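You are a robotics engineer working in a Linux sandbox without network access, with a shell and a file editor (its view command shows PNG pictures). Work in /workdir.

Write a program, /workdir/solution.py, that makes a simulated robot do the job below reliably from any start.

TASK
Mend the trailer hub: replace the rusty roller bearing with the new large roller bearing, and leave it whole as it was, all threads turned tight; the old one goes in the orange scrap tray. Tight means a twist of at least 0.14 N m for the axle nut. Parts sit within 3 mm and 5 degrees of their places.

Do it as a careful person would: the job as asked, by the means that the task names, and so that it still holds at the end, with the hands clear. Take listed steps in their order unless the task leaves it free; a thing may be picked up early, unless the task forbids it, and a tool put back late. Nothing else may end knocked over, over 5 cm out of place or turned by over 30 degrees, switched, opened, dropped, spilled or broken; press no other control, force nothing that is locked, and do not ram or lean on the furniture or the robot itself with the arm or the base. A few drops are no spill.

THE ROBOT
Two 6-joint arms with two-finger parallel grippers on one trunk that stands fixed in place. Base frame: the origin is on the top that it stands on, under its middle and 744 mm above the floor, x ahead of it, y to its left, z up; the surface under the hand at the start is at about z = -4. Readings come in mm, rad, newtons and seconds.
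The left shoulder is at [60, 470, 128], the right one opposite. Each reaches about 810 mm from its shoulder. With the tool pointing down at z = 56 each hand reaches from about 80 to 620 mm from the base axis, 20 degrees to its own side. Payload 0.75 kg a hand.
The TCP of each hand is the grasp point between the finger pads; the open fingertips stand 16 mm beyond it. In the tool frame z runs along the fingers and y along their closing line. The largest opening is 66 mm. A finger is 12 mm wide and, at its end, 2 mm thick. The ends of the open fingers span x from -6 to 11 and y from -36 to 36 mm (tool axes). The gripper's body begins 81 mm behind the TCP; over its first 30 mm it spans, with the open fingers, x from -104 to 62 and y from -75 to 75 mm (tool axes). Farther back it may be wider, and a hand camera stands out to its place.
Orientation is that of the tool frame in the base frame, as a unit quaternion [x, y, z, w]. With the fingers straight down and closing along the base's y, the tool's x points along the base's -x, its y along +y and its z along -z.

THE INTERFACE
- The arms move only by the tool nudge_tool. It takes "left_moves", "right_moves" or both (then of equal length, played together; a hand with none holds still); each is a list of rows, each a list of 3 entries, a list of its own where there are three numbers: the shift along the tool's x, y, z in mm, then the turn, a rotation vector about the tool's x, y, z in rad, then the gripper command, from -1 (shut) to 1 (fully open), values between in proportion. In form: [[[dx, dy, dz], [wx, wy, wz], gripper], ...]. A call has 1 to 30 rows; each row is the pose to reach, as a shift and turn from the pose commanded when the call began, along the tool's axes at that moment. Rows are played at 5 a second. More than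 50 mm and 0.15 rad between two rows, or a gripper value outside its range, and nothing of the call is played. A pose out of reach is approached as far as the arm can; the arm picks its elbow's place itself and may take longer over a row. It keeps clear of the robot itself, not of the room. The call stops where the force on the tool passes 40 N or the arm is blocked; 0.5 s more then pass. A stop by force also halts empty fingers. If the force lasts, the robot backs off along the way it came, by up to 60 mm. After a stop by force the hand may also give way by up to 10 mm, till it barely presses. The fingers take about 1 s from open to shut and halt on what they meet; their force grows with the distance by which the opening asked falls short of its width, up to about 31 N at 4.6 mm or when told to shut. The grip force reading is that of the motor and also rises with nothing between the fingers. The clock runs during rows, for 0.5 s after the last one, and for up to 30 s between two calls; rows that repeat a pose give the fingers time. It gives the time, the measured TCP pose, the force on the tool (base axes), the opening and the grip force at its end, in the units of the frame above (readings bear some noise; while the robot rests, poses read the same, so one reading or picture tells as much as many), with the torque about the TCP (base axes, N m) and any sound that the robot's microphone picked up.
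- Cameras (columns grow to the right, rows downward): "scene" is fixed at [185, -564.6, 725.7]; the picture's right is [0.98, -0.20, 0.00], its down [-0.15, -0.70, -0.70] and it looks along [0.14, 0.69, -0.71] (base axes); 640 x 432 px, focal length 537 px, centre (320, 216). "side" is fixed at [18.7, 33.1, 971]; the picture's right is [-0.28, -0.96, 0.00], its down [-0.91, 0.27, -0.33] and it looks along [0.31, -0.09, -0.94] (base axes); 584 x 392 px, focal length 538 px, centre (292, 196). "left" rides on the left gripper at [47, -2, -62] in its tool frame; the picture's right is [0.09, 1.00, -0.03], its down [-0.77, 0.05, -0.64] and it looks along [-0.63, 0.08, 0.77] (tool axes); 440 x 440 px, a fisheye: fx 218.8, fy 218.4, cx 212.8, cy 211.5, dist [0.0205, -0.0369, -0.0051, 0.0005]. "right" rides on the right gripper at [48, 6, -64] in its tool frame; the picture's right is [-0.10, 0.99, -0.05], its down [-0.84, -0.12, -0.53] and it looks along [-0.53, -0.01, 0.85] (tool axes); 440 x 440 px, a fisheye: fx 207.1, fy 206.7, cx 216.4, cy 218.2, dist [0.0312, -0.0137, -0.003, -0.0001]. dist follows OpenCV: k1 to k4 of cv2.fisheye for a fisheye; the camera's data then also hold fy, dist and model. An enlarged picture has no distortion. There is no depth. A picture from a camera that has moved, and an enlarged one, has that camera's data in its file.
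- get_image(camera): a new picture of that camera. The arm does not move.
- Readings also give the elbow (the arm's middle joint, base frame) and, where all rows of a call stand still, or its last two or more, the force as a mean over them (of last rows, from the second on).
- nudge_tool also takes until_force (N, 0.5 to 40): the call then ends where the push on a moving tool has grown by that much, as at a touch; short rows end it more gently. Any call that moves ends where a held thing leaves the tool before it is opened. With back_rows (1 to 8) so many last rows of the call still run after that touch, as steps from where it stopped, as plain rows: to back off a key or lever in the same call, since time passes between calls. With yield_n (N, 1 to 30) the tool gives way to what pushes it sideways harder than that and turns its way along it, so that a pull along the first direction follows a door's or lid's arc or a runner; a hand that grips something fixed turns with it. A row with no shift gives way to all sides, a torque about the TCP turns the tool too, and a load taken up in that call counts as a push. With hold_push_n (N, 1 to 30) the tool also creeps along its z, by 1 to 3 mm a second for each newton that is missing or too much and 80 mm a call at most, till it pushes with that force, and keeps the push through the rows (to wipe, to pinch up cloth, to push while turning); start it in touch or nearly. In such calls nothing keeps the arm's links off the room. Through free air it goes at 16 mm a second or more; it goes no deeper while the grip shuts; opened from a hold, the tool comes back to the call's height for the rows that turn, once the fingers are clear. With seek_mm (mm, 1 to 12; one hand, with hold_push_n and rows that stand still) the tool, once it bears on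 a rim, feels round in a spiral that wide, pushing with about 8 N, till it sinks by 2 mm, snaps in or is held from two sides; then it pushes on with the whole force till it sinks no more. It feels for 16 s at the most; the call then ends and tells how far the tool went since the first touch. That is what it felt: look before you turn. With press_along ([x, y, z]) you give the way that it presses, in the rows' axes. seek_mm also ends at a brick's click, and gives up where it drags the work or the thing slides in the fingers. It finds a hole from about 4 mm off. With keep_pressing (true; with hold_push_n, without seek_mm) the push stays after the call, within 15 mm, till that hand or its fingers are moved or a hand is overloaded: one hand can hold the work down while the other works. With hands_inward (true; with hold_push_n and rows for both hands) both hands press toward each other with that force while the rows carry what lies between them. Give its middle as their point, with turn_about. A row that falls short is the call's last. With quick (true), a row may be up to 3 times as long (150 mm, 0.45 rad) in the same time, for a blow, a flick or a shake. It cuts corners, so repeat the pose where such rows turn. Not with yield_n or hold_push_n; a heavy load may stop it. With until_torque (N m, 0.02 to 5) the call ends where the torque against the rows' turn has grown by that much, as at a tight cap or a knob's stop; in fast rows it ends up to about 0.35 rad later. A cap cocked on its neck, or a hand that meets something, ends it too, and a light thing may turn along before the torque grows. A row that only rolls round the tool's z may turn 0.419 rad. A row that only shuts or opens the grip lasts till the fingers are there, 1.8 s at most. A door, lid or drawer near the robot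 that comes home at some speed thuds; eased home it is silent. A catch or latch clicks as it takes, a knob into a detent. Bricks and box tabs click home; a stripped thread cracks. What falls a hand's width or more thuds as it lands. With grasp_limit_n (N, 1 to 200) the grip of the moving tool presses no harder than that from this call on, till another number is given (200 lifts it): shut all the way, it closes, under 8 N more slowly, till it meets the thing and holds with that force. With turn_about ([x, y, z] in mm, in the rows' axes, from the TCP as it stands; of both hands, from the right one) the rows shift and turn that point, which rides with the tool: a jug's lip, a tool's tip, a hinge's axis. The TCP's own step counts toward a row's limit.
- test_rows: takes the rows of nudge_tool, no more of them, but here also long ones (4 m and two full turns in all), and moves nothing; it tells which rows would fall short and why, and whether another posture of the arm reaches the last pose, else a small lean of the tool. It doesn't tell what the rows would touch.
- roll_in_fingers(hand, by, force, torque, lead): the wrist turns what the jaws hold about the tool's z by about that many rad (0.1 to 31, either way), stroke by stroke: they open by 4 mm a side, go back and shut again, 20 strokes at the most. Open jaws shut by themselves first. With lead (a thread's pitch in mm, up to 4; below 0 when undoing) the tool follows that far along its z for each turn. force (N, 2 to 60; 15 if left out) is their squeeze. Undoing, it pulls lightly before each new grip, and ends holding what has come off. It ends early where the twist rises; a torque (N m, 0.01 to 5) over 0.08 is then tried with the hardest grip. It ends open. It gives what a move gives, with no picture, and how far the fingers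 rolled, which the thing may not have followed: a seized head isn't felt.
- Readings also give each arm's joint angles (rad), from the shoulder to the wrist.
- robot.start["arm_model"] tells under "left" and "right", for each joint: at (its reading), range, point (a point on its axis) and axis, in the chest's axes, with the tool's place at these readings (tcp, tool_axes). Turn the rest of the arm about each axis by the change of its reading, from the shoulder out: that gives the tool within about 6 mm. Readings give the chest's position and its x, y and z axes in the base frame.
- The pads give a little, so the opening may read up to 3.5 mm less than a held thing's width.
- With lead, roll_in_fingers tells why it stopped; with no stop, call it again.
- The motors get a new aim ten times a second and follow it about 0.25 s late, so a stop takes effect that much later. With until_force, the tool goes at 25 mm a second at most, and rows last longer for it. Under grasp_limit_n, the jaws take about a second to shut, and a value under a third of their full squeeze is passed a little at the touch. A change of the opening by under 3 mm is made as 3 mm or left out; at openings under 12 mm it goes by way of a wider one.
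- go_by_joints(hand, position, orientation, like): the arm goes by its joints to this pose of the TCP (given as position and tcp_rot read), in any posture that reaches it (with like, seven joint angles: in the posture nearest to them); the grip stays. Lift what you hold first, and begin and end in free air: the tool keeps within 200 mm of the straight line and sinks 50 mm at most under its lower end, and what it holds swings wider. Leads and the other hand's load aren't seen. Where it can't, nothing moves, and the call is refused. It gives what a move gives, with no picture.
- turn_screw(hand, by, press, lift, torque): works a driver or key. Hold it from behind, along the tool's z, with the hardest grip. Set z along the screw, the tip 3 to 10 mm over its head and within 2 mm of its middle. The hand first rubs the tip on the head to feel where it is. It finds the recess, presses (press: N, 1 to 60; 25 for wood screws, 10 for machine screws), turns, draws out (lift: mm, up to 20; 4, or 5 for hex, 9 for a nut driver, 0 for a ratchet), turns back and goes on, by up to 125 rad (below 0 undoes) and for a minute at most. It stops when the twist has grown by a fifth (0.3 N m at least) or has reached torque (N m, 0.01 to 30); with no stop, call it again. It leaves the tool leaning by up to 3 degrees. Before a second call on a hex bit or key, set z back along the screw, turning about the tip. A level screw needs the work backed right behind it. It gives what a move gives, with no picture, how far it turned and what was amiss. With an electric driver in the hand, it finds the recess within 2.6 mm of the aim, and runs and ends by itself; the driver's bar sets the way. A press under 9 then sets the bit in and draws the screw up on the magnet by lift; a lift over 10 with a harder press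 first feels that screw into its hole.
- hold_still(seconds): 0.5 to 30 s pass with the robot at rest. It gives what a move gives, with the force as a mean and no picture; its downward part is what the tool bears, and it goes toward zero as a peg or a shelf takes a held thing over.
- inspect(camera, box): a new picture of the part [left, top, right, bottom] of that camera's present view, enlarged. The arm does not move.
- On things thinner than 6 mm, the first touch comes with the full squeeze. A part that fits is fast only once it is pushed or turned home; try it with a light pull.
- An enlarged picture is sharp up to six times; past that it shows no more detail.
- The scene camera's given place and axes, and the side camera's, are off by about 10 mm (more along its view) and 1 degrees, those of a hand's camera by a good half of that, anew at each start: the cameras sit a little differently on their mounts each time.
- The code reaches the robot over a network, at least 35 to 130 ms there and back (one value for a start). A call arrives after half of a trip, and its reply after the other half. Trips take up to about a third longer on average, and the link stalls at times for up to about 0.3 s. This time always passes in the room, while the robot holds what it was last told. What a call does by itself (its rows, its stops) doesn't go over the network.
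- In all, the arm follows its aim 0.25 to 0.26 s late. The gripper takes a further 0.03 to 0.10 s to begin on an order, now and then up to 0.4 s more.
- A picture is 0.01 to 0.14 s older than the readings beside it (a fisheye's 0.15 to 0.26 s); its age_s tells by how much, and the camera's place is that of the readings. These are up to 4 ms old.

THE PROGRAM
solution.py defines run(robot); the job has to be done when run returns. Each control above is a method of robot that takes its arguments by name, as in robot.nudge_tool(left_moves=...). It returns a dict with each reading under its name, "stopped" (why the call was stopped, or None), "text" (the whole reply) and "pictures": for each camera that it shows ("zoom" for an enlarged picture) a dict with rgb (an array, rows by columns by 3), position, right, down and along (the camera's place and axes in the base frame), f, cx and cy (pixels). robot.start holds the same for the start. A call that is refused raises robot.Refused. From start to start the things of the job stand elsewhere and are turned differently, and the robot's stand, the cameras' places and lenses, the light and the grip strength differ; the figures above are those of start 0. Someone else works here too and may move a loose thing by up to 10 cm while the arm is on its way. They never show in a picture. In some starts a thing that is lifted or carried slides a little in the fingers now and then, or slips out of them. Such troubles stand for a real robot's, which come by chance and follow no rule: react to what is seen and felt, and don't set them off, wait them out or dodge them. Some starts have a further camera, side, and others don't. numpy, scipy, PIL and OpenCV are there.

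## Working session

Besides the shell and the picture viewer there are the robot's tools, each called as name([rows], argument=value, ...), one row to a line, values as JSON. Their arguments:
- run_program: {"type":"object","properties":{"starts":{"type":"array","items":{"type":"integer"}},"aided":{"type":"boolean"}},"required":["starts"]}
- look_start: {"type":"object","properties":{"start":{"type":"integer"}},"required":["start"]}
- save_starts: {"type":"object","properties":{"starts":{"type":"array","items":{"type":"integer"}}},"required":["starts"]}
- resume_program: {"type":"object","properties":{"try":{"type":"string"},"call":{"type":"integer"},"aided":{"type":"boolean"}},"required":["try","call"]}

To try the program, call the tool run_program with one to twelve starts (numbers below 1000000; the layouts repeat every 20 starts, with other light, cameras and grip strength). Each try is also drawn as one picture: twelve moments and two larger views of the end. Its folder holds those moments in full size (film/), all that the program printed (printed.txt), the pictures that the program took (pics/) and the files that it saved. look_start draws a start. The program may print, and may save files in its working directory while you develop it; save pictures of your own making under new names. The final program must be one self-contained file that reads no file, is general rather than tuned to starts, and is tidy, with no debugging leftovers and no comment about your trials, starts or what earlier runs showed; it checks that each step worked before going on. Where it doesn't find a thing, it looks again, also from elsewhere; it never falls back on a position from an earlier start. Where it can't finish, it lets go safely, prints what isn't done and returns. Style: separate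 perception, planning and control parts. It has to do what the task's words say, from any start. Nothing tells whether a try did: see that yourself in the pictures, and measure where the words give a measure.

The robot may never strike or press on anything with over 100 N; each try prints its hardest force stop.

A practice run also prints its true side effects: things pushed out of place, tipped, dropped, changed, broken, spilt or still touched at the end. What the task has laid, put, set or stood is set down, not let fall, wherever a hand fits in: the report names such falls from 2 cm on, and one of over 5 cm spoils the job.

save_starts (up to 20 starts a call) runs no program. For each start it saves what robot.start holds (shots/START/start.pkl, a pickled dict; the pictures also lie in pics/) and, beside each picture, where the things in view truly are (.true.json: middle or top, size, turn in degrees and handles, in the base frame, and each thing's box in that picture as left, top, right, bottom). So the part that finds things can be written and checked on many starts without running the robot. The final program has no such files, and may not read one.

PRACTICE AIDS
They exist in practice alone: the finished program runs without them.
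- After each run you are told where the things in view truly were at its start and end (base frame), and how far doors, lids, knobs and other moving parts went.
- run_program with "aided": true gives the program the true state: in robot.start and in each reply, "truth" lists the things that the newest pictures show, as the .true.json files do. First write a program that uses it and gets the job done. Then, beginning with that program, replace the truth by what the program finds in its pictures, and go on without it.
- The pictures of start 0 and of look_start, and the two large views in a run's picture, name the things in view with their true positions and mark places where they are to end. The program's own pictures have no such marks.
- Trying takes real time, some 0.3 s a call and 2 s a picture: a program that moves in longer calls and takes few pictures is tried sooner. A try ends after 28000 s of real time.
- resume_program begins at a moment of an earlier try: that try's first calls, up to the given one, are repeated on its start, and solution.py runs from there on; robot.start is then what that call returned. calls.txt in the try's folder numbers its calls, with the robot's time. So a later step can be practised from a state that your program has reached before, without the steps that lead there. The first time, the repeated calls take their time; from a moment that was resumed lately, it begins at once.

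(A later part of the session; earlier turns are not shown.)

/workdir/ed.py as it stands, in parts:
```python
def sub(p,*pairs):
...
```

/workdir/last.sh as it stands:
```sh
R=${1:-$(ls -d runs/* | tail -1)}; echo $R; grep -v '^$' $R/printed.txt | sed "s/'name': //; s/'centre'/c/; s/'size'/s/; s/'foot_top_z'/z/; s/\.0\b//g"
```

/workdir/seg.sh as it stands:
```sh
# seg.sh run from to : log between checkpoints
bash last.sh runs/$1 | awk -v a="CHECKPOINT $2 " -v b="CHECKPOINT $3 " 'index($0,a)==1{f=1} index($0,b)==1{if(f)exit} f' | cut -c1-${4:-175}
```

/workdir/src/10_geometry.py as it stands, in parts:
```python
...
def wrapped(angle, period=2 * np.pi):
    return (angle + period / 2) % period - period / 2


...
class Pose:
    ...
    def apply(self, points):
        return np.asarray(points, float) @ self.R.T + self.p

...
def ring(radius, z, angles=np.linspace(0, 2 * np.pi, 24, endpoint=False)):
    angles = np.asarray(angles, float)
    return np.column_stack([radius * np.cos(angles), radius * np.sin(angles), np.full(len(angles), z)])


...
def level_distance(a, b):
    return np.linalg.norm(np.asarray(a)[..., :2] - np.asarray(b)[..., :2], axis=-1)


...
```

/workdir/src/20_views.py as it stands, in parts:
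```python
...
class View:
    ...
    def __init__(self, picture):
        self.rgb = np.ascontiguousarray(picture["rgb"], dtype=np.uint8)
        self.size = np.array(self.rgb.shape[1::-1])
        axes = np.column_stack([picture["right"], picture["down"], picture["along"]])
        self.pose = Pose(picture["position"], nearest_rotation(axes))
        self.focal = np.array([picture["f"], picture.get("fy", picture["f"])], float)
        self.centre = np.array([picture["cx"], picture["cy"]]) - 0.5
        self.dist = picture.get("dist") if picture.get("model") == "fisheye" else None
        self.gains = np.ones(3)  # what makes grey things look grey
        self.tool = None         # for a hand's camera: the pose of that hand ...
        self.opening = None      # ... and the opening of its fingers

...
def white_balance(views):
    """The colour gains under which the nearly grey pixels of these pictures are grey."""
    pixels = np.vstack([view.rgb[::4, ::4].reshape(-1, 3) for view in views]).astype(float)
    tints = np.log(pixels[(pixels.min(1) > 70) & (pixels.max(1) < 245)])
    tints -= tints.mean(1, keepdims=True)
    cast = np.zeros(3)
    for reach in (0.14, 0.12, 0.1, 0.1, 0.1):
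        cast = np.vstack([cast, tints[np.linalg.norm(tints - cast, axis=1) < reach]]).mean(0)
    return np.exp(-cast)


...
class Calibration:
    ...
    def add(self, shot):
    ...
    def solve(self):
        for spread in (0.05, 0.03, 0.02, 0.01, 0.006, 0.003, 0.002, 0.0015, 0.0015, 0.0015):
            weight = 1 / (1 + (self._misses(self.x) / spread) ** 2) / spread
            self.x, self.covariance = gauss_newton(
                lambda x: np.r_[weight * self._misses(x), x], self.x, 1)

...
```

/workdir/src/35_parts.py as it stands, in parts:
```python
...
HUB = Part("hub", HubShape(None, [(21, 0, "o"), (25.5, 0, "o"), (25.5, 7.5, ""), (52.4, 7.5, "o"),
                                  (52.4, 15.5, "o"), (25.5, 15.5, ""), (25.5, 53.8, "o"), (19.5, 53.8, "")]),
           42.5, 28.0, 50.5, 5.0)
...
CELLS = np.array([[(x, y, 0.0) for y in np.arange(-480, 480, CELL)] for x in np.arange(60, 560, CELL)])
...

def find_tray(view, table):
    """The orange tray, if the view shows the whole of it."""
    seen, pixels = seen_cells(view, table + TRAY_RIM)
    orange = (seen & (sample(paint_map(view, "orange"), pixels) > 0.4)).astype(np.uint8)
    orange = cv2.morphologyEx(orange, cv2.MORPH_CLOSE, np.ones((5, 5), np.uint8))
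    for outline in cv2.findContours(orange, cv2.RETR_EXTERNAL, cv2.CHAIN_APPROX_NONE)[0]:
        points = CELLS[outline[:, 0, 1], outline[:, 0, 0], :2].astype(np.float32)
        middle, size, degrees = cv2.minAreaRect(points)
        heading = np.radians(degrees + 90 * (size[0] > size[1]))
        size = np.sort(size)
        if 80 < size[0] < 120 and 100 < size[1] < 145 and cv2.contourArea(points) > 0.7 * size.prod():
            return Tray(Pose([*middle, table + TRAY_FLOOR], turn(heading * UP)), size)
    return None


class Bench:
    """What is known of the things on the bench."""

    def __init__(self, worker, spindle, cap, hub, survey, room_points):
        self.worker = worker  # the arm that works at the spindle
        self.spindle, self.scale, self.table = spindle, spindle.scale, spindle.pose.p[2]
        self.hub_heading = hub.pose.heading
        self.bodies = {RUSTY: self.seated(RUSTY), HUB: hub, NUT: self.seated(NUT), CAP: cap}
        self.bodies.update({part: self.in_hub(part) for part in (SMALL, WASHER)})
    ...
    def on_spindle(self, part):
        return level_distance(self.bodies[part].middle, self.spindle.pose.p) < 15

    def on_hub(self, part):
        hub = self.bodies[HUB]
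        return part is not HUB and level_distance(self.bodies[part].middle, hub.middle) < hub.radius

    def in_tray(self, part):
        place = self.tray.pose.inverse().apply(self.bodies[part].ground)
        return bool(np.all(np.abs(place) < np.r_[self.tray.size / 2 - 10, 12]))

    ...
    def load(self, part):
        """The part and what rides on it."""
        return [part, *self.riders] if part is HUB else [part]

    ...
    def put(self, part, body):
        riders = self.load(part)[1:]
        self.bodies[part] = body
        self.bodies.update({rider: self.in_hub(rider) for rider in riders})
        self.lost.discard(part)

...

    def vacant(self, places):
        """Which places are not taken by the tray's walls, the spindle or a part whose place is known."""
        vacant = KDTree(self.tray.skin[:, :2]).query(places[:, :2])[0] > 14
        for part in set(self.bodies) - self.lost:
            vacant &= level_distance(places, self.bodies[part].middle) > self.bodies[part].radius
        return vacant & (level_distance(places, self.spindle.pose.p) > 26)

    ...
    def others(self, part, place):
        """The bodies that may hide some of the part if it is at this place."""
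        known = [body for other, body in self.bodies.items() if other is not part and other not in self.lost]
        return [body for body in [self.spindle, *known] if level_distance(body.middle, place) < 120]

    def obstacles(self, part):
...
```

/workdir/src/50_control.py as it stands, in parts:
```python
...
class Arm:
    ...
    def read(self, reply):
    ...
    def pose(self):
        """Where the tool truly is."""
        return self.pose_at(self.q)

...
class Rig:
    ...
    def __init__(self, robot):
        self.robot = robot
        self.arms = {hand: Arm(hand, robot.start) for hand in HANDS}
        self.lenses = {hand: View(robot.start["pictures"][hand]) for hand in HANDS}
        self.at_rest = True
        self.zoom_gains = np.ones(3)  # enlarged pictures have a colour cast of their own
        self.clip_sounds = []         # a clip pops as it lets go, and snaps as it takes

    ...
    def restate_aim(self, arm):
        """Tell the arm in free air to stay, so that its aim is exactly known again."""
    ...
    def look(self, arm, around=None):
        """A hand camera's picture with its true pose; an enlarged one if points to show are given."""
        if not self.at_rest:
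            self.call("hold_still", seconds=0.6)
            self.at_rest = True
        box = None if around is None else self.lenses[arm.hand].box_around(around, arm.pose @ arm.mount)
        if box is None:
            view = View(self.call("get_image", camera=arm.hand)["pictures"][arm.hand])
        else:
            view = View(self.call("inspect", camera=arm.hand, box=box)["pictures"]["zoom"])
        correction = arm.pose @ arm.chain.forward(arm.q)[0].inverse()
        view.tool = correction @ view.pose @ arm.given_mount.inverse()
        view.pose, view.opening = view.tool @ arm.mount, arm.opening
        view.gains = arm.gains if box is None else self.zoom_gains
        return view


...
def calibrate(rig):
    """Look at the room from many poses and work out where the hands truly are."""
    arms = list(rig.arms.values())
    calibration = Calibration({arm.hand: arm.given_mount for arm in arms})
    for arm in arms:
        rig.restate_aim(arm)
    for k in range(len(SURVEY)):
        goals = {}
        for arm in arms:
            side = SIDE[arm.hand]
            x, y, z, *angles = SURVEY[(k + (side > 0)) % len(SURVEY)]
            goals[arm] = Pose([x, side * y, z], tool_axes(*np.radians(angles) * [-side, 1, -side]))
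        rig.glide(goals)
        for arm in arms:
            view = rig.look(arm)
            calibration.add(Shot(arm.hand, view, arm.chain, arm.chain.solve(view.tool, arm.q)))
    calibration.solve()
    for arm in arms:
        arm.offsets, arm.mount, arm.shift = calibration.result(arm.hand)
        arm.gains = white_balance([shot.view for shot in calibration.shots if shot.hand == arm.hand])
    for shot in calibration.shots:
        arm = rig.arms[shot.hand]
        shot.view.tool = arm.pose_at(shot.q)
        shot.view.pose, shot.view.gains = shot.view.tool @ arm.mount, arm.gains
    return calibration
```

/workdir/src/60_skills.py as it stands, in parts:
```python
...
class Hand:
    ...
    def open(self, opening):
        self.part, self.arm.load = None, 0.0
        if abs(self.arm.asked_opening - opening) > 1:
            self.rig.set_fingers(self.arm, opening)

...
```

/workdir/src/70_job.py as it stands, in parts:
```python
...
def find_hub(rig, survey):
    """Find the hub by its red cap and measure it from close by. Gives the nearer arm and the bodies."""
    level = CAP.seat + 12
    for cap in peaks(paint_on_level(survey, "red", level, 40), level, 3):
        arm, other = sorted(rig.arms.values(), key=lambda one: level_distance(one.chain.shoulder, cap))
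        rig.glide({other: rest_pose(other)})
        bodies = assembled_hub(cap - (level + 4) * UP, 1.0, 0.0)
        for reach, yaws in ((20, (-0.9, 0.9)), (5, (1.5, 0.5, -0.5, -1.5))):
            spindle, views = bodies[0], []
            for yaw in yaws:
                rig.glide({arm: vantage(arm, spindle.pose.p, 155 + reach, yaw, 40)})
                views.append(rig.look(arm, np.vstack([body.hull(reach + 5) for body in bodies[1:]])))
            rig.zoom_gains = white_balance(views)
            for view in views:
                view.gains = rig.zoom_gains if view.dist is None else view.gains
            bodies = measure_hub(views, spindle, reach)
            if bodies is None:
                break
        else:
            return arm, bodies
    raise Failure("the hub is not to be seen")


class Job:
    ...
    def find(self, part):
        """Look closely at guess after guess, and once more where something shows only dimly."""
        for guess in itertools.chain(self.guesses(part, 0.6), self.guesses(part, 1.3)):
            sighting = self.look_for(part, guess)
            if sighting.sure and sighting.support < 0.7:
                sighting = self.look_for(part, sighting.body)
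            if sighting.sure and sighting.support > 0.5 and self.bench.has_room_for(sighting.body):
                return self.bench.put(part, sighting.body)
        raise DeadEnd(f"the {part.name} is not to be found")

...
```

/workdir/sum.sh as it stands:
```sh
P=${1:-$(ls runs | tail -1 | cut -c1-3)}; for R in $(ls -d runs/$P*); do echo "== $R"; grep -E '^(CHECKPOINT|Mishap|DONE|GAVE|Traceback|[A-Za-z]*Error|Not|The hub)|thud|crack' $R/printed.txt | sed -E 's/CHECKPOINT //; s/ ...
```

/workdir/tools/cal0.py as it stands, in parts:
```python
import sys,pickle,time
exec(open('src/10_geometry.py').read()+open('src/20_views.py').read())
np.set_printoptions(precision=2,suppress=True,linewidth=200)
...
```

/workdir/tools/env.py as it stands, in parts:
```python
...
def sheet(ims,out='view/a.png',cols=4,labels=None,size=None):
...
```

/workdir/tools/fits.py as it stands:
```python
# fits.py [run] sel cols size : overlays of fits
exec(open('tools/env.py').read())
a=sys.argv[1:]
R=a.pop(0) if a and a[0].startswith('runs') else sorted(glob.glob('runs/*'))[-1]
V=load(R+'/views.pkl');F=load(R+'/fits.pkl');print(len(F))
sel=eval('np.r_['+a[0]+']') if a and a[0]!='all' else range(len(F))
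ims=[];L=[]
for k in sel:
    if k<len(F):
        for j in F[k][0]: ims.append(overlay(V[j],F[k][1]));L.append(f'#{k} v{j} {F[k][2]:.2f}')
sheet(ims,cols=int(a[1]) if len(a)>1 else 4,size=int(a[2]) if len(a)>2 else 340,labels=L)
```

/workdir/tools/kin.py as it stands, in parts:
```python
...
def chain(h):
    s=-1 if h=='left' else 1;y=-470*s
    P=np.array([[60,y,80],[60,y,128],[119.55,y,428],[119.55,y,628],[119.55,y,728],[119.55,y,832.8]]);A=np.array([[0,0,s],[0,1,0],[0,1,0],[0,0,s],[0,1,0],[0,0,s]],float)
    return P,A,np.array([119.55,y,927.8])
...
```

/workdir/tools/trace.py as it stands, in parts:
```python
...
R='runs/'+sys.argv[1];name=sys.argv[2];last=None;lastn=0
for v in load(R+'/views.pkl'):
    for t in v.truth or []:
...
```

```bash
cd /workdir && cat src/45_planning.py; bash sum.sh 064_start144;  grep -n "rusty" runs/064_start144/printed.txt | cut -c1-170 | head -40
```

```text
# =============================================================================
# Planning: grips, ways and places
# =============================================================================

HAND_BOXES = [((-108, -78, -200), (66, 78, -74)),  # the gripper's body
              ((28, -24, -80), (70, 28, -52))]     # its camera
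STROKE = 2.62        # a stroke of the wrist runs from this yaw to the opposite one
SWING = 0.7          # how far the tool can lean with its fingertips at the table
LIFT_MARGIN = 12.0   # how high above the spindle's top a part is moved sideways ...
CARRY_HEIGHT = 42.0  # ... and above the table
HUB_REACH = 495.0    # farther out than this, the shoulder is too weak to raise the hand with the hub


def clearance(tool, opening, points):
    """How near the hand comes to the points; below zero it hits them."""
    own = tool.inverse().apply(points)
    gaps = [np.maximum(low - own, own - high) for low, high in HAND_BOXES]
    gaps += [own @ normals.T - reaches for normals, reaches in finger_wedges(opening)]
    return min(gap.max(1).min() for gap in gaps)


def clearance_under(body, points):
    """How near a carried body comes to the points."""
    return np.maximum(level_distance(points, body.middle) - body.radius, body.heights()[0] - points[:, 2]).min()


def opening_for(part, scale):
    return min(part.width * scale + 18, FULL_OPENING)


def vantage(arm, point, height, yaw=0.0, back=0.0):
    """A pose that shows the point, with the fingertips so high over it and so far short of it."""
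    heading = arm.bearing_to(point) + yaw
    return arm.within_reach(tool_at(point + ring(-back, height, [heading])[0], heading))


def rest_pose(arm):
    return tool_at(np.array([250, 370 * SIDE[arm.hand], 235]), -0.4 * SIDE[arm.hand])


def holding_upright(grasp, foot, heading):
    """The tool's pose that holds a part upright on this foot. `grasp` is its pose in the tool."""
    tool = Pose(foot) @ grasp.inverse()
    return tool.turned(UP * (heading - tool.heading), foot)


def holding_on_spindle(arm, bench, part, grasp, z):
    """The tool's pose that holds a part on the spindle's axis; the hub gets its old turn back."""
    foot = bench.spindle.pose.at_height(z).p
    heading = arm.bearing_to(foot)
    if part is HUB:
        yaw = wrapped(bench.hub_heading + grasp.inverse().heading - heading)
        heading += yaw if abs(yaw) < 1.9 else wrapped(yaw, HUB.shape.PERIOD)
    return holding_upright(grasp, foot, heading)


def grip_headings(part, body, bearing):
    """The tool's headings at which the fingers close across the part's axis, on flats and between studs."""
    period = part.shape.PERIOD
    if body.on_its_side:
        headings = np.arctan2(*body.pose.axis[1::-1]) + np.array([0.0, np.pi])
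    elif period:
        phases = [0.0] if part is NUT else period / 2 + np.array([-0.25, 0.0, 0.25])
        headings = body.pose.heading + np.add.outer(np.arange(0, 6.2, period), phases).ravel()
    else:
        headings = bearing + np.arange(-2.4, 2.5, 0.2)
    yaws = wrapped(headings - bearing)
    return bearing + yaws[np.abs(yaws) < STROKE + 0.1]


def plan_grip(arm, bench, part, leans=np.arange(0, SWING, 0.08), least_room=0.0):
    """The best pose for gripping the part where it is, or None.

    The tool leans where the arm would else be too short or too weak to hold the part over the spindle.
    """
    body, obstacles = bench.bodies[part], bench.obstacles(part)
    point = (body.middle if body.fallen else body.place(UP * part.grip)) - 3 * np.sin(body.pose.tilt) * UP
    bearing = arm.bearing_to(point)
    opening = opening_for(part, bench.scale)
    slides = part not in (CAP, NUT) and not body.askew
    options = []
    for heading, lean in itertools.product(grip_headings(part, body, bearing), leans):
        poses = [tool_at(point, heading, lean), tool_at(point + 10 * UP, heading, lean)]
        if slides and (arm is bench.worker or bench.on_spindle(part)):
            grasp = poses[0].inverse() @ body.pose
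            poses.append(holding_on_spindle(arm, bench, part, grasp, bench.spindle_top + LIFT_MARGIN))
        lever = max(level_distance(pose.apply(-100 * UP), arm.chain.shoulder) for pose in poses)
        strain = max(lever - HUB_REACH, 0) * (part is HUB)
        aslant = max(abs(poses[0].R[:, 1] @ body.pose.axis) - 0.07, 0)
        from_its_foot = body.on_its_side and poses[0].axis @ body.pose.axis > 0.3
        room = 15.0 if bench.on_spindle(part) else clearance(poses[0], opening, obstacles)
        if room > least_room and not from_its_foot:
            cost = abs(heading - bearing) + 8 * abs(lean) + 0.4 * max(15 - room, 0) + 0.2 * strain + 20 * aslant
            options.append((cost, poses))
    for _, poses in sorted(options, key=lambda option: option[0]):
        if all(arm.reaches(pose, 0.7 if slides else 0.42, 0.6 if body.fallen else 0.15) for pose in poses):
            return poses[0]
    return None


def plan_way(arm, bench, part, goal):
    """The corners of a way to the goal that runs just high enough to clear everything."""
    start, obstacles = arm.pose, bench.obstacles(part)
    opening = max(arm.opening, arm.asked_opening)

    def room(tool):
        if part is None:
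            return clearance(tool, opening, obstacles)
        body = bench.bodies[part]
        return min(clearance(tool, opening, obstacles),
                   clearance_under(body.at(tool @ start.inverse() @ body.pose), obstacles) + 4 - part.weight)

    for z in np.arange(bench.table + 40, 250, 6):
        ends = [pose.at_height(max(pose.p[2], z)) for pose in (start, goal)]
        if all(room(tool) > 15 for tool in arm.poses_between(*ends, np.linspace(0, 1, 21))):
            break
    return [end for end, pose in zip(ends, (start, goal)) if z > pose.p[2] + 2] + [goal]


def free_places(bench, radius, arms, taken):
    """Places on the table, in reach of the arms, with room for a thing and the fingers; the best first."""
    spindle = bench.spindle.pose.p
    busy = cv2.blur(bench.busy.astype(float), (int(2 * (radius + 10) / CELL) | 1,) * 2)
    room = KDTree(taken[:, :2]).query(CELLS[..., :2], distance_upper_bound=200)[0] - radius
    cost = level_distance(CELLS, spindle) / 100 + 6 * busy + (np.maximum(55 - room, 0) / 20) ** 2
    beyond = [CELLS[..., 0] - spindle[0] - 20, np.abs(CELLS[..., 1]) + radius - 340,
              70 + radius - CELLS[..., 0], 160 - level_distance(CELLS, np.zeros(3))]
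    beyond += [np.abs(level_distance(CELLS, arm.chain.shoulder) - 395) - 155 + 1.2 * radius for arm in arms]
    cost += np.maximum(beyond, 0).sum(0) / 15
    return peaks(-cost, bench.table, 16)


def plan_parking(bench, part, arms, to_pass_on):
    """Where to set a part aside. Room is kept for the hub, and for passing parts between the arms."""
    taken = np.vstack([bench.obstacles(part), bench.tray.floor])
    if part is HUB or bench.on_spindle(HUB):
        place = next(free_places(bench, bench.bodies[HUB].radius, [bench.worker], taken))
        if part is HUB and not to_pass_on:
            return place
        taken = np.vstack([taken] + [place + ring(radius, 0) for radius in (10, 30, 54)])
    place = next(free_places(bench, bench.bodies[part if to_pass_on else NEW].radius, arms, taken))
    if to_pass_on:
        return place
    taken = np.vstack([taken, place + ring(22, 0)])
    return next(free_places(bench, bench.bodies[part].radius, [bench.worker], taken))


def plan_leaning_release(arm, bench, part, grasp, lean):
    """The pose with this lean that sets the held part down, best where the tool may lean either way."""
    body, taken = bench.bodies[part], np.vstack([bench.obstacles(part), bench.tray.floor])

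    def room(tool):
        return min(clearance(tool, FULL_OPENING, taken), 40) if arm.reaches(tool, wrist=0.7) else 0

    options = []
    for rank, place in enumerate(free_places(bench, body.radius, [arm], taken)):
        for heading in arm.bearing_to(place) + np.arange(-2.4, 2.5, 0.2):
            rooms = {own: room(tool_at(place + 8 * UP, heading, own)) for own in (lean, -SWING, SWING)}
            if rooms[lean] > 15:
                all_room = sum(max(own, 0) for own in rooms.values())
                cost = 3 * rank + 3 * abs(heading - arm.pose.heading) - all_room
                options.append((cost, tool_at(place, heading, lean)))
    if not options:
        raise Failure(f"there is no room to turn the {part.name} over")
    tool = min(options, key=lambda option: option[0])[1]
    return tool.shifted(UP * (bench.table - body.at(tool @ grasp).heights()[0]))


def plan_release(arm, bench, part, grasp, foot):
    """The tool's heading for setting a held part down: clear of other things, and with little turning."""
    obstacles, opening = bench.obstacles(part), opening_for(part, bench.scale)
    bearing = arm.bearing_to(foot)
    easy = wrapped(arm.pose.heading - bearing) if part is HUB else 0.0

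    def cost(yaw):
        tool = holding_upright(grasp, foot, bearing + yaw)
        return (abs(yaw - easy) + 0.4 * max(15 - clearance(tool, opening, obstacles), 0)
                + 10 * (not arm.reaches(tool.shifted(20 * UP))))

    return bearing + min([easy, *np.arange(-2.4, 2.5, 0.3)], key=cost)


def in_work_area(bench, arms, places):
    """Which places a hand can look at from close by without meeting the robot or what stands behind the hub."""
    reach = np.min([level_distance(places, arm.chain.shoulder) for arm in arms], axis=0)
    return ((reach > 220) & (reach < 640) & (level_distance(places, np.zeros(3)) > 110)
            & (places[..., 0] > 0) & (places[..., 0] < bench.spindle.pose.p[0] + 140))


def clear_vantage(arm, bench, point, yaw, least_height):
    """The lowest pose clear of everything from which the hand's camera shows the point aslant."""
    obstacles = bench.obstacles(None)
    for height in np.arange(least_height, 200, 10):
        pose = vantage(arm, point, height, yaw, 25 + height / 5)
        room_below = clearance(pose.shifted(-15 * UP), 0.0, obstacles)
        if room_below > 5 and clearance(pose, FULL_OPENING, obstacles) > 15:
            break
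    return pose


== runs/064_start144
69 find new;!PLAN ['rusty', 'new bearing'];77 - cap;118 - nut;221 - hub;248 - rusty;!INJECT 141 off 12;[267]thud;!rusty slipped;269 find rusty;330 scrap rusty;!rusty gone;339 find rusty;351 + new;!INJECT 41 off 189;!new slipped;370 find new;377 + new;457 + hub;522 + nut;646 + cap;703 check_tray rusty;707 scrap rusty;!left hand cannot get at the rusty.;710 scrap rusty;!left hand cannot get at the rusty.;713 scrap rusty;!left hand cannot get at the rusty.;716 scrap rusty;!left hand cannot get at the rusty.;719 scrap rusty;!left hand cannot get at the rusty.;722 scrap rusty;!left hand cannot get at the rusty.;GAVE UP ['the rusty is not in the tray'];725 end;
15:Mishap: PLAN ['rusty bearing', 'new bearing']
189:   TRUTH hub [204,150] z[40,94] y-90 t1 | small [204,151] z[87,104] y-90 t1 | washer [204,151] z[104,109] y-90 t1 | rusty [332,28] z[37,53] y-91 t0
205:CHECKPOINT 248 take_off rusty bearing
211:   SEE#32 rusty bearing c=[336.5  25.8] z=37.6 h=48 t=0.4 d=[-0.1 -0.2 -0. ] sup=0.84 paint=0.95  0.4s
214:   SEE#33 rusty bearing c=[336.3  26. ] z=37.8 h=48 t=0.3 d=[-0.3 -0.   0.1] sup=0.86 paint=0.97  0.1s
225:Mishap: the rusty bearing slipped out of the fingers.
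226:CHECKPOINT 269 find rusty bearing
229:   TRUTH rusty [412,166] z[-7,47] y173 t96 | tray [380,236] z[0,30] y-92 t0
231:   SEE#34 rusty bearing c=[329.4  29. ] z=14.9 h=48 t=34.9 d=[ -7.2   2.9 -12. ] sup=0.28 paint=0.00 UNSURE 1.7s
232:   SEE#35 rusty bearing c=[351.3  23.5] z=45.6 h=75 t=89.9 d=[14.7 -2.5  7.9] sup=0.40 paint=0.00 UNSURE 1.5s
233:   SEE#36 rusty bearing c=[332.1  39.6] z=24.4 h=61 t=104.3 d=[ -4.5  13.5 -13.8] sup=0.23 paint=0.00 UNSURE 1.4s
234:   SEE#37 rusty bearing c=[323.1  31.2] z=28.1 h=127 t=176.0 d=[-13.5   5.2  -8.3] sup=0.30 paint=0.00 UNSURE 0.2s
237:   SEE#38 rusty bearing c=[321.2  31.9] z=28.0 h=39 t=20.2 d=[-15.4   5.9 -12.8] sup=0.25 paint=0.00 UNSURE 1.6s
238:   SEE#39 rusty bearing c=[351.   23.1] z=45.9 h=74 t=90.1 d=[14.4 -2.9 -1.9] sup=0.21 paint=0.00 UNSURE 1.5s
239:   SEE#40 rusty bearing c=[330.2  37. ] z=35.7 h=59 t=105.1 d=[ -6.4  11.  -12.6] sup=0.19 paint=0.00 UNSURE 1.3s
240:   SEE#41 rusty bearing c=[336.5  25.7] z=35.7 h=130 t=178.7 d=[ -0.1  -0.3 -11.6] sup=0.23 paint=0.00 UNSURE 0.2s
243:   SEE#42 rusty bearing c=[346.7  39.8] z=65.8 h=33 t=54.7 d=[10.1 13.8 10.2] sup=0.27 paint=0.00 UNSURE 1.7s
244:   SEE#43 rusty bearing c=[336.5  18.8] z=67.1 h=-0 t=90.1 d=[-0.1 -7.3 -2.7] sup=0.22 paint=0.00 UNSURE 1.5s
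245:   SEE#44 rusty bearing c=[320.   38.4] z=61.0 h=59 t=103.3 d=[-16.6  12.3  -9.4] sup=0.19 paint=0.00 UNSURE 1.7s
246:   SEE#45 rusty bearing c=[320.2  31.8] z=60.7 h=130 t=177.9 d=[-16.4   5.8  -8.3] sup=0.15 paint=0.00 UNSURE 0.3s
249:   SEE#46 rusty bearing c=[348.2  42.8] z=71.1 h=33 t=57.0 d=[11.5 16.8 -6.3] sup=0.16 paint=0.00 UNSURE 1.7s
250:   SEE#47 rusty bearing c=[337.3  22.1] z=85.1 h=-2 t=91.4 d=[ 0.7 -4.  -6.8] sup=0.18 paint=0.00 UNSURE 1.9s
251:   SEE#48 rusty bearing c=[348.7  35.6] z=82.5 h=-91 t=107.3 d=[12.1  9.5 -9.7] sup=0.21 paint=0.00 UNSURE 1.7s
252:   SEE#49 rusty bearing c=[336.7  25.6] z=84.8 h=133 t=178.9 d=[ 0.  -0.4 -6.6] sup=0.26 paint=0.00 UNSURE 0.2s
255:   SEE#50 rusty bearing c=[350.5  37.8] z=95.9 h=44 t=37.8 d=[13.9 11.7 -6.4] sup=0.19 paint=0.00 UNSURE 2.0s
256:   SEE#51 rusty bearing c=[344.4  29. ] z=104.1 h=-20 t=91.2 d=[ 7.8  3.  -9.8] sup=0.14 paint=0.00 UNSURE 2.0s
257:   SEE#52 rusty bearing c=[348.   42.1] z=106.2 h=-87 t=105.4 d=[11.4 16.1 -8.1] sup=0.18 paint=0.00 UNSURE 1.7s
258:   SEE#53 rusty bearing c=[336.1  26.9] z=113.8 h=130 t=178.5 d=[-0.5  0.9  0.6] sup=0.11 paint=0.00 UNSURE 0.3s
261:   SEE#54 rusty bearing c=[353.1  23.8] z=134.3 h=34 t=56.0 d=[16.5 -2.2 12.8] sup=0.34 paint=0.00 UNSURE 1.8s
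262:   SEE#55 rusty bearing c=[352.9  15.3] z=147.7 h=60 t=90.8 d=[ 16.3 -10.7  11.8] sup=0.14 paint=0.00 UNSURE 1.6s
263:   SEE#56 rusty bearing c=[347.   42.3] z=136.5 h=-44 t=106.2 d=[10.4 16.2  0.3] sup=0.15 paint=0.00 UNSURE 1.7s
264:   SEE#57 rusty bearing c=[335.2  29.7] z=123.8 h=129 t=179.7 d=[ -1.4   3.6 -11.8] sup=0.13 paint=0.00 UNSURE 0.3s
269:   SEE#58 rusty bearing c=[304.8  85.2] z=-25.5 h=68 t=62.7 d=[  8.2  15.2 -10.4] sup=0.30 paint=0.00 UNSURE 2.0s
270:   SEE#59 rusty bearing c=[300.7  75.9] z=2.0 h=94 t=96.5 d=[4.  5.8 1.5] sup=0.39 paint=0.00 UNSURE 2.4s
271:   SEE#60 rusty bearing c=[283.8  55. ] z=2.7 h=-25 t=111.5 d=[-12.8 -15.    2.7] sup=0.43 paint=0.00 UNSURE 2.7s
272:   SEE#61 rusty bearing c=[293.6  70.8] z=-6.2 h=133 t=175.1 d=[-3.   0.7 -4.3] sup=0.34 paint=0.00 UNSURE 0.7s
275:   SEE#62 rusty bearing c=[419.8 154.6] z=-2.0 h=68 t=57.1 d=[-0.8 -3.5 12.7] sup=0.32 paint=0.55 UNSURE 4.2s
276:   SEE#63 rusty bearing c=[418.3 162.1] z=-2.7 h=108 t=91.5 d=[-2.3  4.1 -2.6] sup=0.46 paint=0.73  2.0s
277:   SEE#64 rusty bearing c=[417.8 161. ] z=-1.3 h=120 t=102.5 d=[-2.9  2.9 -1.6] sup=0.61 paint=0.71  1.5s
278:   SEE#65 rusty bearing c=[419.9 161.7] z=-0.9 h=130 t=177.2 d=[-0.7  3.6  0.4] sup=0.24 paint=0.67 UNSURE 0.2s
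```

```bash
cd /workdir && sed -n 279,312p runs/064_start144/printed.txt | cut -c1-150; bash seg.sh 064_start144 703 713; python3 tools/fits.py runs/064_start144 68,71,74 5 300
```

```text
  [325] 600 l nu1 tip=[408.5 198.1  89.5] ax=[-0.2  0.1] y=-0.64 F=[ 4 -4  0] Tz=-0.01 w=66.0 
  [328] 604 l nu11 tip=[378.3 165.1  90.7] ax=[-0.1 -0.2] y=0.64 F=[ 3 -2  0] Tz=-0.01 w=66.0 
   SEE#66 rusty bearing c=[419.3 154.3] z=-2.6 h=2 t=56.7 d=[ 1.5 -6.6 13.7] sup=0.32 paint=0.54 UNSURE 3.2s
   SEE#67 rusty bearing c=[418.2 162.1] z=-2.4 h=-82 t=92.1 d=[ 0.4  1.1 -0.7] sup=0.49 paint=0.74  3.7s
   SEE#68 rusty bearing c=[417.7 160.5] z=-2.3 h=-117 t=103.0 d=[-0.1 -0.5 -1. ] sup=0.61 paint=0.73  3.0s
   SEE#69 rusty bearing c=[418.8 160.5] z=-3.8 h=180 t=176.4 d=[ 1.1 -0.5 -0.6] sup=0.24 paint=0.63 UNSURE 0.2s
   SEE#70 rusty bearing c=[417.5 160.4] z=-2.5 h=119 t=102.7 d=[-0.3 -0.5 -1.2] sup=0.60 paint=0.71  0.2s
CHECKPOINT 330 scrap rusty bearing
  [331] 614 l nu6 tip=[385.  229.7 153.6] ax=[0.  0.1] y=-0.00 F=[ 0  0 -3] Tz=0.02 w=66.0 
   tray [387.5 220.    3.7] [100. 140.] -0.0
  [334] 618 l nu10 tip=[416.9 160.9  83.4] ax=[  6.9 -29.7] y=-0.65 F=[0 0 2] Tz=-0.12 w=66.0 
   SEE#71 rusty bearing c=[418.4 159.4] z=-2.1 h=-115 t=102.6 d=[ 0.7 -1.1  0.2] sup=0.43 paint=0.96  0.1s
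  [337] 620 l nu4 tip=[417.4 158.8  51.2] ax=[  6.7 -29.5] y=-0.63 F=[0 0 1] Tz=-0.1 w=66.0 
   SEE#72 rusty bearing c=[418.8 158. ] z=-2.1 h=-115 t=102.6 d=[ 0.5 -1.4 -0. ] sup=0.42 paint=0.94 UNSURE 0.1s
Mishap: the rusty bearing is not where it was.
CHECKPOINT 339 find rusty bearing
  [340] 624 l nu8 tip=[408.8 195.7  90.1] ax=[ 0.3 -0.3] y=-0.64 F=[-4  4 -1] Tz=-0.01 w=66.0 
  [343] 628 l nu11 tip=[379.3 161.6  89.7] ax=[0. 0.] y=0.65 F=[-2  3  0] Tz=-0.02 w=66.0 
   SEE#73 rusty bearing c=[418.3 164.6] z=-18.4 h=1 t=57.2 d=[-0.   5.2 -1.4] sup=0.29 paint=0.82 UNSURE 4.0s
   SEE#74 rusty bearing c=[419.1 162.8] z=-3.8 h=-82 t=92.3 d=[ 0.7  3.5 -1.4] sup=0.49 paint=0.79  1.9s
   SEE#75 rusty bearing c=[418.2 161.4] z=-0.9 h=-114 t=101.9 d=[-0.2  2.1  1.1] sup=0.62 paint=0.70  1.6s
   SEE#76 rusty bearing c=[418.4 162.3] z=0.9 h=180 t=177.1 d=[0.1 2.9 4.6] sup=0.25 paint=0.70 UNSURE 0.2s
   SEE#77 rusty bearing c=[417.9 161.2] z=-1.5 h=-114 t=101.6 d=[-0.4  1.9  0.5] sup=0.62 paint=0.70  0.2s
  [346] 636 l nu1 tip=[379.3 164.   89.4] ax=[-0.2 -0.1] y=0.64 F=[ 5 -4  0] Tz=0.03 w=66.0 
  [349] 640 l nu11 tip=[408.7 199.4  88.7] ax=[-0.1  0. ] y=-0.65 F=[ 4 -4 -1] Tz=0.02 w=66.0 
   SEE#78 rusty bearing c=[417.4 161.3] z=2.9 h=2 t=19.6 d=[-0.5  0.  11.8] sup=0.27 paint=0.68 UNSURE 2.5s
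   SEE#79 rusty bearing c=[418.6 162.5] z=-3.5 h=-84 t=92.9 d=[ 0.6  1.2 -1.6] sup=0.50 paint=0.81  1.8s
   SEE#80 rusty bearing c=[417.5 161. ] z=-1.5 h=-117 t=102.6 d=[-0.4 -0.3  0.2] sup=0.62 paint=0.68  1.8s
   SEE#81 rusty bearing c=[418.7 160.5] z=-1.9 h=-178 t=178.9 d=[ 0.8 -0.7  0.7] sup=0.21 paint=0.65 UNSURE 0.3s
   SEE#82 rusty bearing c=[417.5 160.9] z=-1.5 h=-116 t=102.2 d=[-0.4 -0.3  0.1] sup=0.60 paint=0.67  0.3s
CHECKPOINT 351 put_on new bearing
  [352] 652 l nu21 tip=[250.  369.9 234.1] ax=[ 0.1 -0.1] y=0.08 F=[ 3 -2  2] Tz=-0.01 w=66.0 
  [353] 658 r nu23 tip=[ 412.1 -188.7   55.2] ax=[13.4  0.8] y=-0.60 F=[-4 -2  0] Tz=-0.06 w=66.0 
   SEE#83 new bearing c=[ 413.1 -187.7] z=-2.2 h=0 t=1.2 d=[ 0.7  0.4 -0.5] sup=0.97 paint=0.95  0.3s
CHECKPOINT 703 check_tray rusty bearing
  [704] 1209 l nu12 tip=[387.2 220.7 154. ] ax=[-0.1  0.1] y=0.00 F=[ 4 -5  1] Tz=0.03 w=64.4 
   tray [386.2 221.2   3.7] [ 97.5 137.5] -0
   SEE#119 rusty bearing c=[418.5 162.5] z=-1.9 h=-79 t=91.2 d=[0.9 1.5 0. ] sup=0.53 paint=0.78  0.3s
CHECKPOINT 707 scrap rusty bearing
  [708] 1211 l nu1 tip=[386.1 221.7 153.5] ax=[ 0.  -0.2] y=-0.00 F=[ 5 -3  1] Tz=-0.03 w=64.4 
   tray [386.2 221.2   3.7] [ 97.5 137.5] 180
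Mishap: the left hand cannot get at the rusty bearing.
CHECKPOINT 710 scrap rusty bearing
  [711] 1213 l nu1 tip=[386.6 221.2 155.7] ax=[ 0.2 -0.3] y=-0.00 F=[-3  3 -2] Tz=0 w=64.4 
   tray [386.2 221.2   3.7] [ 97.5 137.5] -0
Mishap: the left hand cannot get at the rusty bearing.
120
```

View /workdir/view/a.png

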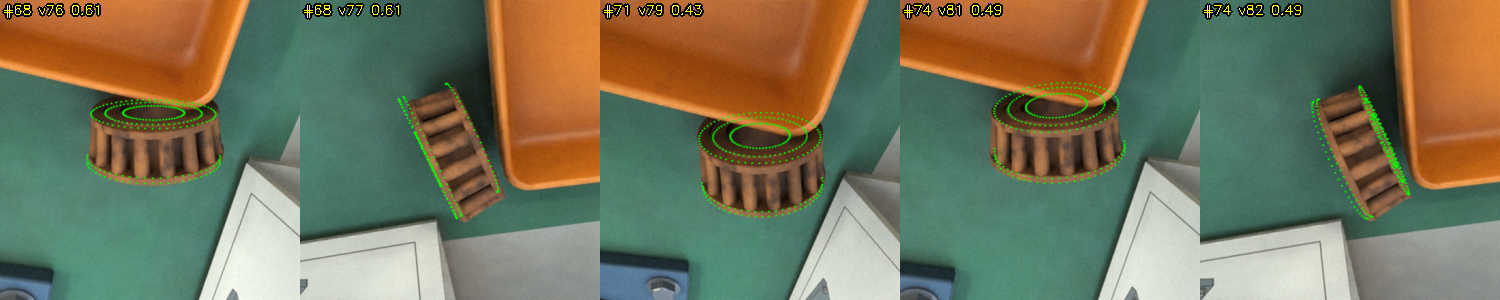

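```bash
cd /workdir && cp -r src src_bak_064 && cat > /tmp/g.py <<'E'
exec(open('tools/env.py').read())
from PIL import Image
np.set_printoptions(precision=3)
class P:
    def __init__(s,f): s.rgb=np.array(Image.open(f).convert('RGB'))
def wb2(views):
    pixels = np.vstack([view.rgb[::4, ::4].reshape(-1, 3) for view in views]).astype(float)
    pixels=pixels[(pixels.min(1) > 70) & (pixels.max(1) < 245)]
    tints = np.log(pixels)
    tints -= tints.mean(1, keepdims=True)
    cast = np.median(tints[pixels.min(1)>=np.percentile(pixels.min(1),75)],0)
    for reach in range(5):
        cast = np.vstack([cast, tints[np.linalg.norm(tints - cast, axis=1) < 0.1]]).mean(0)
    return np.exp(-cast)
seen={};
for R in sorted(glob.glob('runs/0[3-9]*')):
    seen[R.split('start')[1]]=R
N=[]
for s,R in seen.items():
    for h,n in ('left',13),('right',13),('zoom',6):
        fs=sorted(glob.glob(f'{R}/pics/*_{h}.png'))[:n]
        if len(fs)<n: continue
        for vs in ([[P(f) for f in fs]] if h!='zoom' else [[P(f) for f in fs[:2]],[P(f) for f in fs[2:]]]):
            a,b=white_balance(vs),wb2(vs);N.append(np.linalg.norm(np.log(b)))
            if N[-1]>0.13 or np.abs(a-b).max()>0.01: print(s,h,a,b,round(N[-1],3))
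print(len(N),np.percentile(N,[50,75,90,97,100]))
E
python3 /tmp/g.py
```

```text
5 right [1.078 0.972 0.954] [1.197 0.864 0.967] 0.234
81 zoom [1.005 1.035 0.961] [1.203 0.934 0.89 ] 0.229
81 zoom [1.006 1.032 0.964] [1.19  0.94  0.894] 0.216
120 left [0.872 1.022 1.122] [0.867 1.022 1.129] 0.189
140 left [1.087 0.991 0.928] [1.204 0.98  0.848] 0.249
142 zoom [1.12  1.031 0.866] [1.12  1.031 0.866] 0.186
142 zoom [1.122 1.032 0.864] [1.122 1.032 0.864] 0.189
147 zoom [1.081 1.026 0.902] [1.081 1.026 0.902] 0.132
230 [0.05  0.071 0.093 0.139 0.249]
```

```bash
cd /workdir && cat > /tmp/g2.py <<'E'
exec(open('/tmp/g.py').read().split('N=[]')[0])
ims=[];L=[]
for s,h,n in ('5','right',13),('81','zoom',6),('140','left',13),('142','zoom',6):
    fs=sorted(glob.glob(f'{seen[s]}/pics/*_{h}.png'))[:n];vs=[P(f) for f in fs]
    for lab,g in ('raw',1),('old',white_balance(vs)),('new',wb2(vs)):
        ims.append(np.clip(vs[1].rgb*g,0,255).astype(np.uint8));L.append(f'{s} {h} {lab}')
sheet(ims,cols=6,size=250,labels=L)
E
python3 /tmp/g2.py
```

```text
(no output)
```

View /workdir/view/a.png

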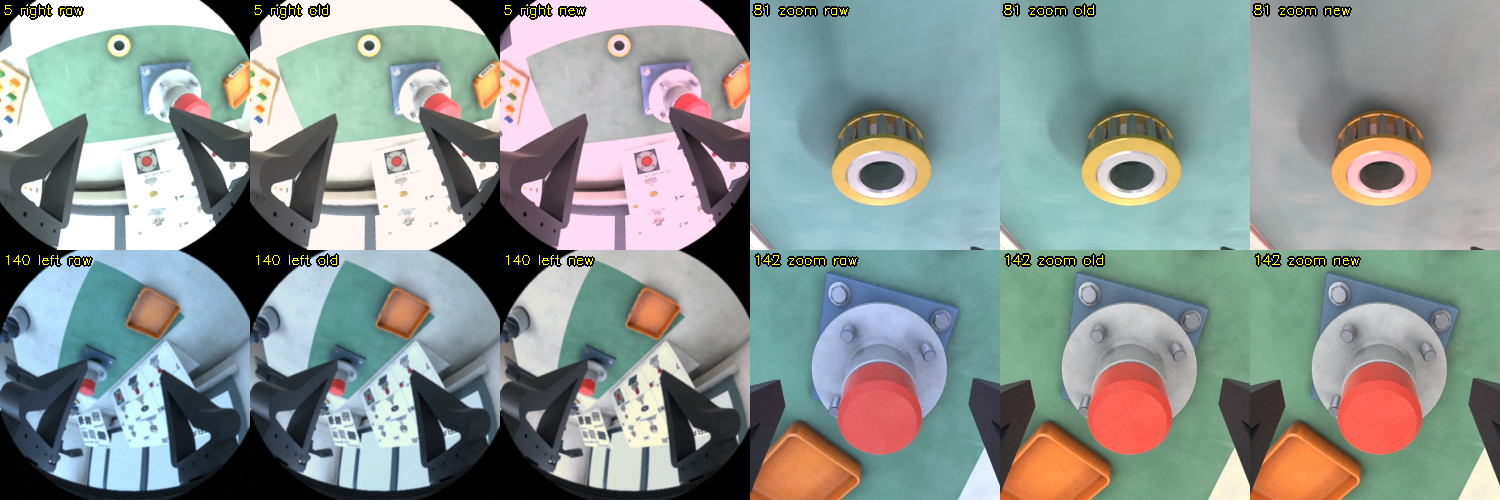

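```bash
cd /workdir && cat > /tmp/g3.py <<'E'
exec(open('/tmp/g.py').read().split('N=[]')[0])
def wb3(views):
    pixels = np.vstack([view.rgb[::4, ::4].reshape(-1, 3) for view in views]) + 1.0
    tints, whiteness = np.log(pixels), pixels.min(1)
    tints -= tints.mean(1, keepdims=True)
    cast = np.median(tints[whiteness >= np.percentile(whiteness, 90)], axis=0)
    tints = tints[(whiteness > 70) & (pixels.max(1) < 245)]
    for _ in range(5):
        cast = np.vstack([cast, tints[np.linalg.norm(tints - cast, axis=1) < 0.1]]).mean(0)
    return np.exp(-cast)
class C:
    def __init__(s,v): s.rgb=v.rgb[90:340,90:340]
D=[]
for s,R in seen.items():
    for h,n in ('left',13),('right',13),('zoom',6):
        fs=sorted(glob.glob(f'{R}/pics/*_{h}.png'))[:n]
        if len(fs)<n: continue
        vs=[P(f) for f in fs];a,b=white_balance(vs),wb3(vs)
        c=wb3(vs[:2] if h=='zoom' else [C(v) for v in vs[1::2]]);D.append(np.abs(b-c).max())
        if np.abs(a-b).max()>0.01 or D[-1]>0.02: print(s,h,a,b,c)
print(len(D),np.percentile(D,[50,90,100]))
E
python3 /tmp/g3.py
```

```text
81 zoom [1.005 1.032 0.964] [1.006 1.031 0.964] [1.202 0.935 0.89 ]
140 left [1.087 0.991 0.928] [1.203 0.98  0.849] [1.199 0.979 0.852]
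171 [0.003 0.007 0.196]
```

```bash
cd /workdir && cat ed.py && cat > /tmp/e.py <<'E'
from ed import sub
sub('20_views.py', ('    """The colour gains under which the nearly grey','    return np.exp(-cast)'),
'''    """The colour gains under which the whitest pixels of these pictures, and those like them, are grey."""
    pixels = np.vstack([view.rgb[::4, ::4].reshape(-1, 3) for view in views]) + 1.0
    tints, whiteness = np.log(pixels), pixels.min(1)
    tints -= tints.mean(1, keepdims=True)
    cast = np.median(tints[whiteness >= np.percentile(whiteness, 90)], axis=0)
    tints = tints[(whiteness > 70) & (pixels.max(1) < 245)]
    for _ in range(5):
        cast = np.vstack([cast, tints[np.linalg.norm(tints - cast, axis=1) < 0.1]]).mean(0)
''')
sub('50_control.py','''        self.gains = np.ones(3)
''','''        self.gains = self.zoom_gains = np.ones(3)  # enlarged pictures have a colour cast of their own
''','''        self.zoom_gains = np.ones(3)  # enlarged pictures have a colour cast of their own
        self.clip_sounds = []         # a clip''','''        self.clip_sounds = []  # a clip''',
'arm.gains if box is None else self.zoom_gains','arm.gains if box is None else arm.zoom_gains',
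'''    for arm in arms:
        rig.restate_aim(arm)
''','''    enlarged = {arm: [] for arm in arms}
    for arm in arms:
        rig.restate_aim(arm)
''',
'''arm.chain.solve(view.tool, arm.q)))
''','''arm.chain.solve(view.tool, arm.q)))
            if k % 3 == 0:
                enlarged[arm].append(rig.look(arm, view.pose.apply(ring(68, 100))))
''',
'''if shot.hand == arm.hand])
''','''if shot.hand == arm.hand])
        arm.zoom_gains = white_balance(enlarged[arm])
''',
'work out where the hands truly are."""','work out where the hands truly are and how their cameras tint."""')
sub('70_job.py',('            rig.zoom_gains = white_balance(views)','            bodies = measure_hub'),
'''            print('GAINS', (100 * arm.zoom_gains), (100 * white_balance(views)), 100 * other.zoom_gains)  #DBG
''',
'''                return self.bench.put(part, sighting.body)
''','''                return self.bench.note_find(part, sighting.body)
''')
sub('35_parts.py',
'''    def vacant(self, places):''','''    def note_find(self, part, body):
        """Where a part has turned up, no other is likely to lie any more."""
        if level_distance(body.middle, self.bodies[part].middle) > 10:
            for other, its in self.bodies.items():
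                if not self.in_pile(other) and level_distance(its.middle, body.middle) < its.radius + body.radius:
                    self.lost.add(other)
        self.put(part, body)

    def vacant(self, places):''',
'''    def in_tray(self, part):''','''    def in_pile(self, part):
        return part is HUB or self.on_spindle(part) or self.on_hub(part)

    def in_tray(self, part):''',
'''        known = [body for other, body in self.bodies.items() if other is not part and other not in self.lost]
''','''        known = [body for other, body in self.bodies.items()
                 if other is not part and other not in self.lost and self.in_pile(other)]
''',
('    orange = cv2.morphologyEx(orange, cv2.MORPH_CLOSE','        points = CELLS[outline'),
'''    orange = cv2.morphologyEx(orange, cv2.MORPH_CLOSE, np.ones((5, 5), np.uint8))
    orange = cv2.drawContours(orange, outlines(orange), -1, 1, cv2.FILLED)
    orange = cv2.morphologyEx(orange, cv2.MORPH_OPEN, cv2.getStructuringElement(cv2.MORPH_ELLIPSE, (25, 25)))
    for outline in outlines(orange):
''',
'''def find_tray(view, table):''','''def outlines(mask):
    return cv2.findContours(mask, cv2.RETR_EXTERNAL, cv2.CHAIN_APPROX_NONE)[0]


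def find_tray(view, table):''')
E
PYTHONPATH=. python3 /tmp/e.py; diff -r src src_bak_064 | grep -c '^[<>]'; cat src/*.py | awk 'length>112' | grep -v DBG
cat > /tmp/t.py <<'E'
exec(open('tools/env.py').read())
new=find_tray
src=open('src_bak_064/35_parts.py').read();exec(src[src.index('def find_tray'):src.index('class Bench')]);old=find_tray
for R in sorted(glob.glob('runs/06[134]*')):
    V=load(R+'/views.pkl');st=sorted(glob.glob(R+'/state_*'))[0];table=load(st).bench.table
    for v in V[24:]:
        if v.dist is not None:
            a,b=old(v,table),new(v,table)
            f=lambda t:t and (t.pose.p[:2],t.size,round(np.degrees(wrapped(t.pose.heading,np.pi))))
            if (a is None)!=(b is None) or a and (np.abs(a.size-b.size).max()>3 or level_distance(a.pose.p,b.pose.p)>2 or abs(wrapped(a.pose.heading-b.pose.heading,np.pi))>0.06): print(R,v.k,f(a),f(b))
E
python3 /tmp/t.py
```

```text
def sub(p,*pairs):
    p='/workdir/src/'+p;s=open(p).read()
    for a,b in zip(pairs[::2],pairs[1::2]):
        if isinstance(a,tuple):
            i=s.index(a[0]);j=s.index(a[1],i+1) if a[1] else len(s);s=s[:i]+b+s[j:]
        else:
            assert s.count(a)==1,(s.count(a),a);s=s.replace(a,b)
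    open(p,'w').write(s)
54
                if not self.in_pile(other) and level_distance(its.middle, body.middle) < its.radius + body.radius:
runs/064_start141 51 (array([410.1, 325.2]), array([ 98.7, 117.1]), 6) (array([410., 325.]), array([100., 115.]), 0)
runs/064_start144 78 (array([387.5, 220. ]), array([100., 140.]), 0) (array([386.2, 233.8]), array([ 92.5, 112.5]), 0)
runs/064_start144 126 (array([386.2, 221.2]), array([ 97.5, 137.5]), 0) (array([386.2, 233.8]), array([ 92.5, 112.5]), 0)
runs/064_start144 128 (array([386.2, 221.2]), array([ 97.5, 137.5]), 0) (array([386.2, 233.8]), array([ 92.5, 112.5]), 0)
runs/064_start144 129 (array([386.2, 221.2]), array([ 97.5, 137.5]), 0) (array([385. , 233.8]), array([ 95. , 112.5]), 0)
runs/064_start144 130 (array([386.2, 221.2]), array([ 97.5, 137.5]), 0) (array([385. , 233.8]), array([ 95. , 112.5]), 0)
runs/064_start144 131 (array([386.2, 221.2]), array([ 97.5, 137.5]), 0) (array([385. , 233.8]), array([ 95. , 112.5]), 0)
runs/064_start144 132 (array([386.2, 221.2]), array([ 97.5, 137.5]), 0) (array([386.2, 233.8]), array([ 92.5, 112.5]), 0)
runs/064_start144 133 (array([386.2, 221.2]), array([ 97.5, 137.5]), 0) (array([386.2, 233.8]), array([ 92.5, 112.5]), 0)
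```

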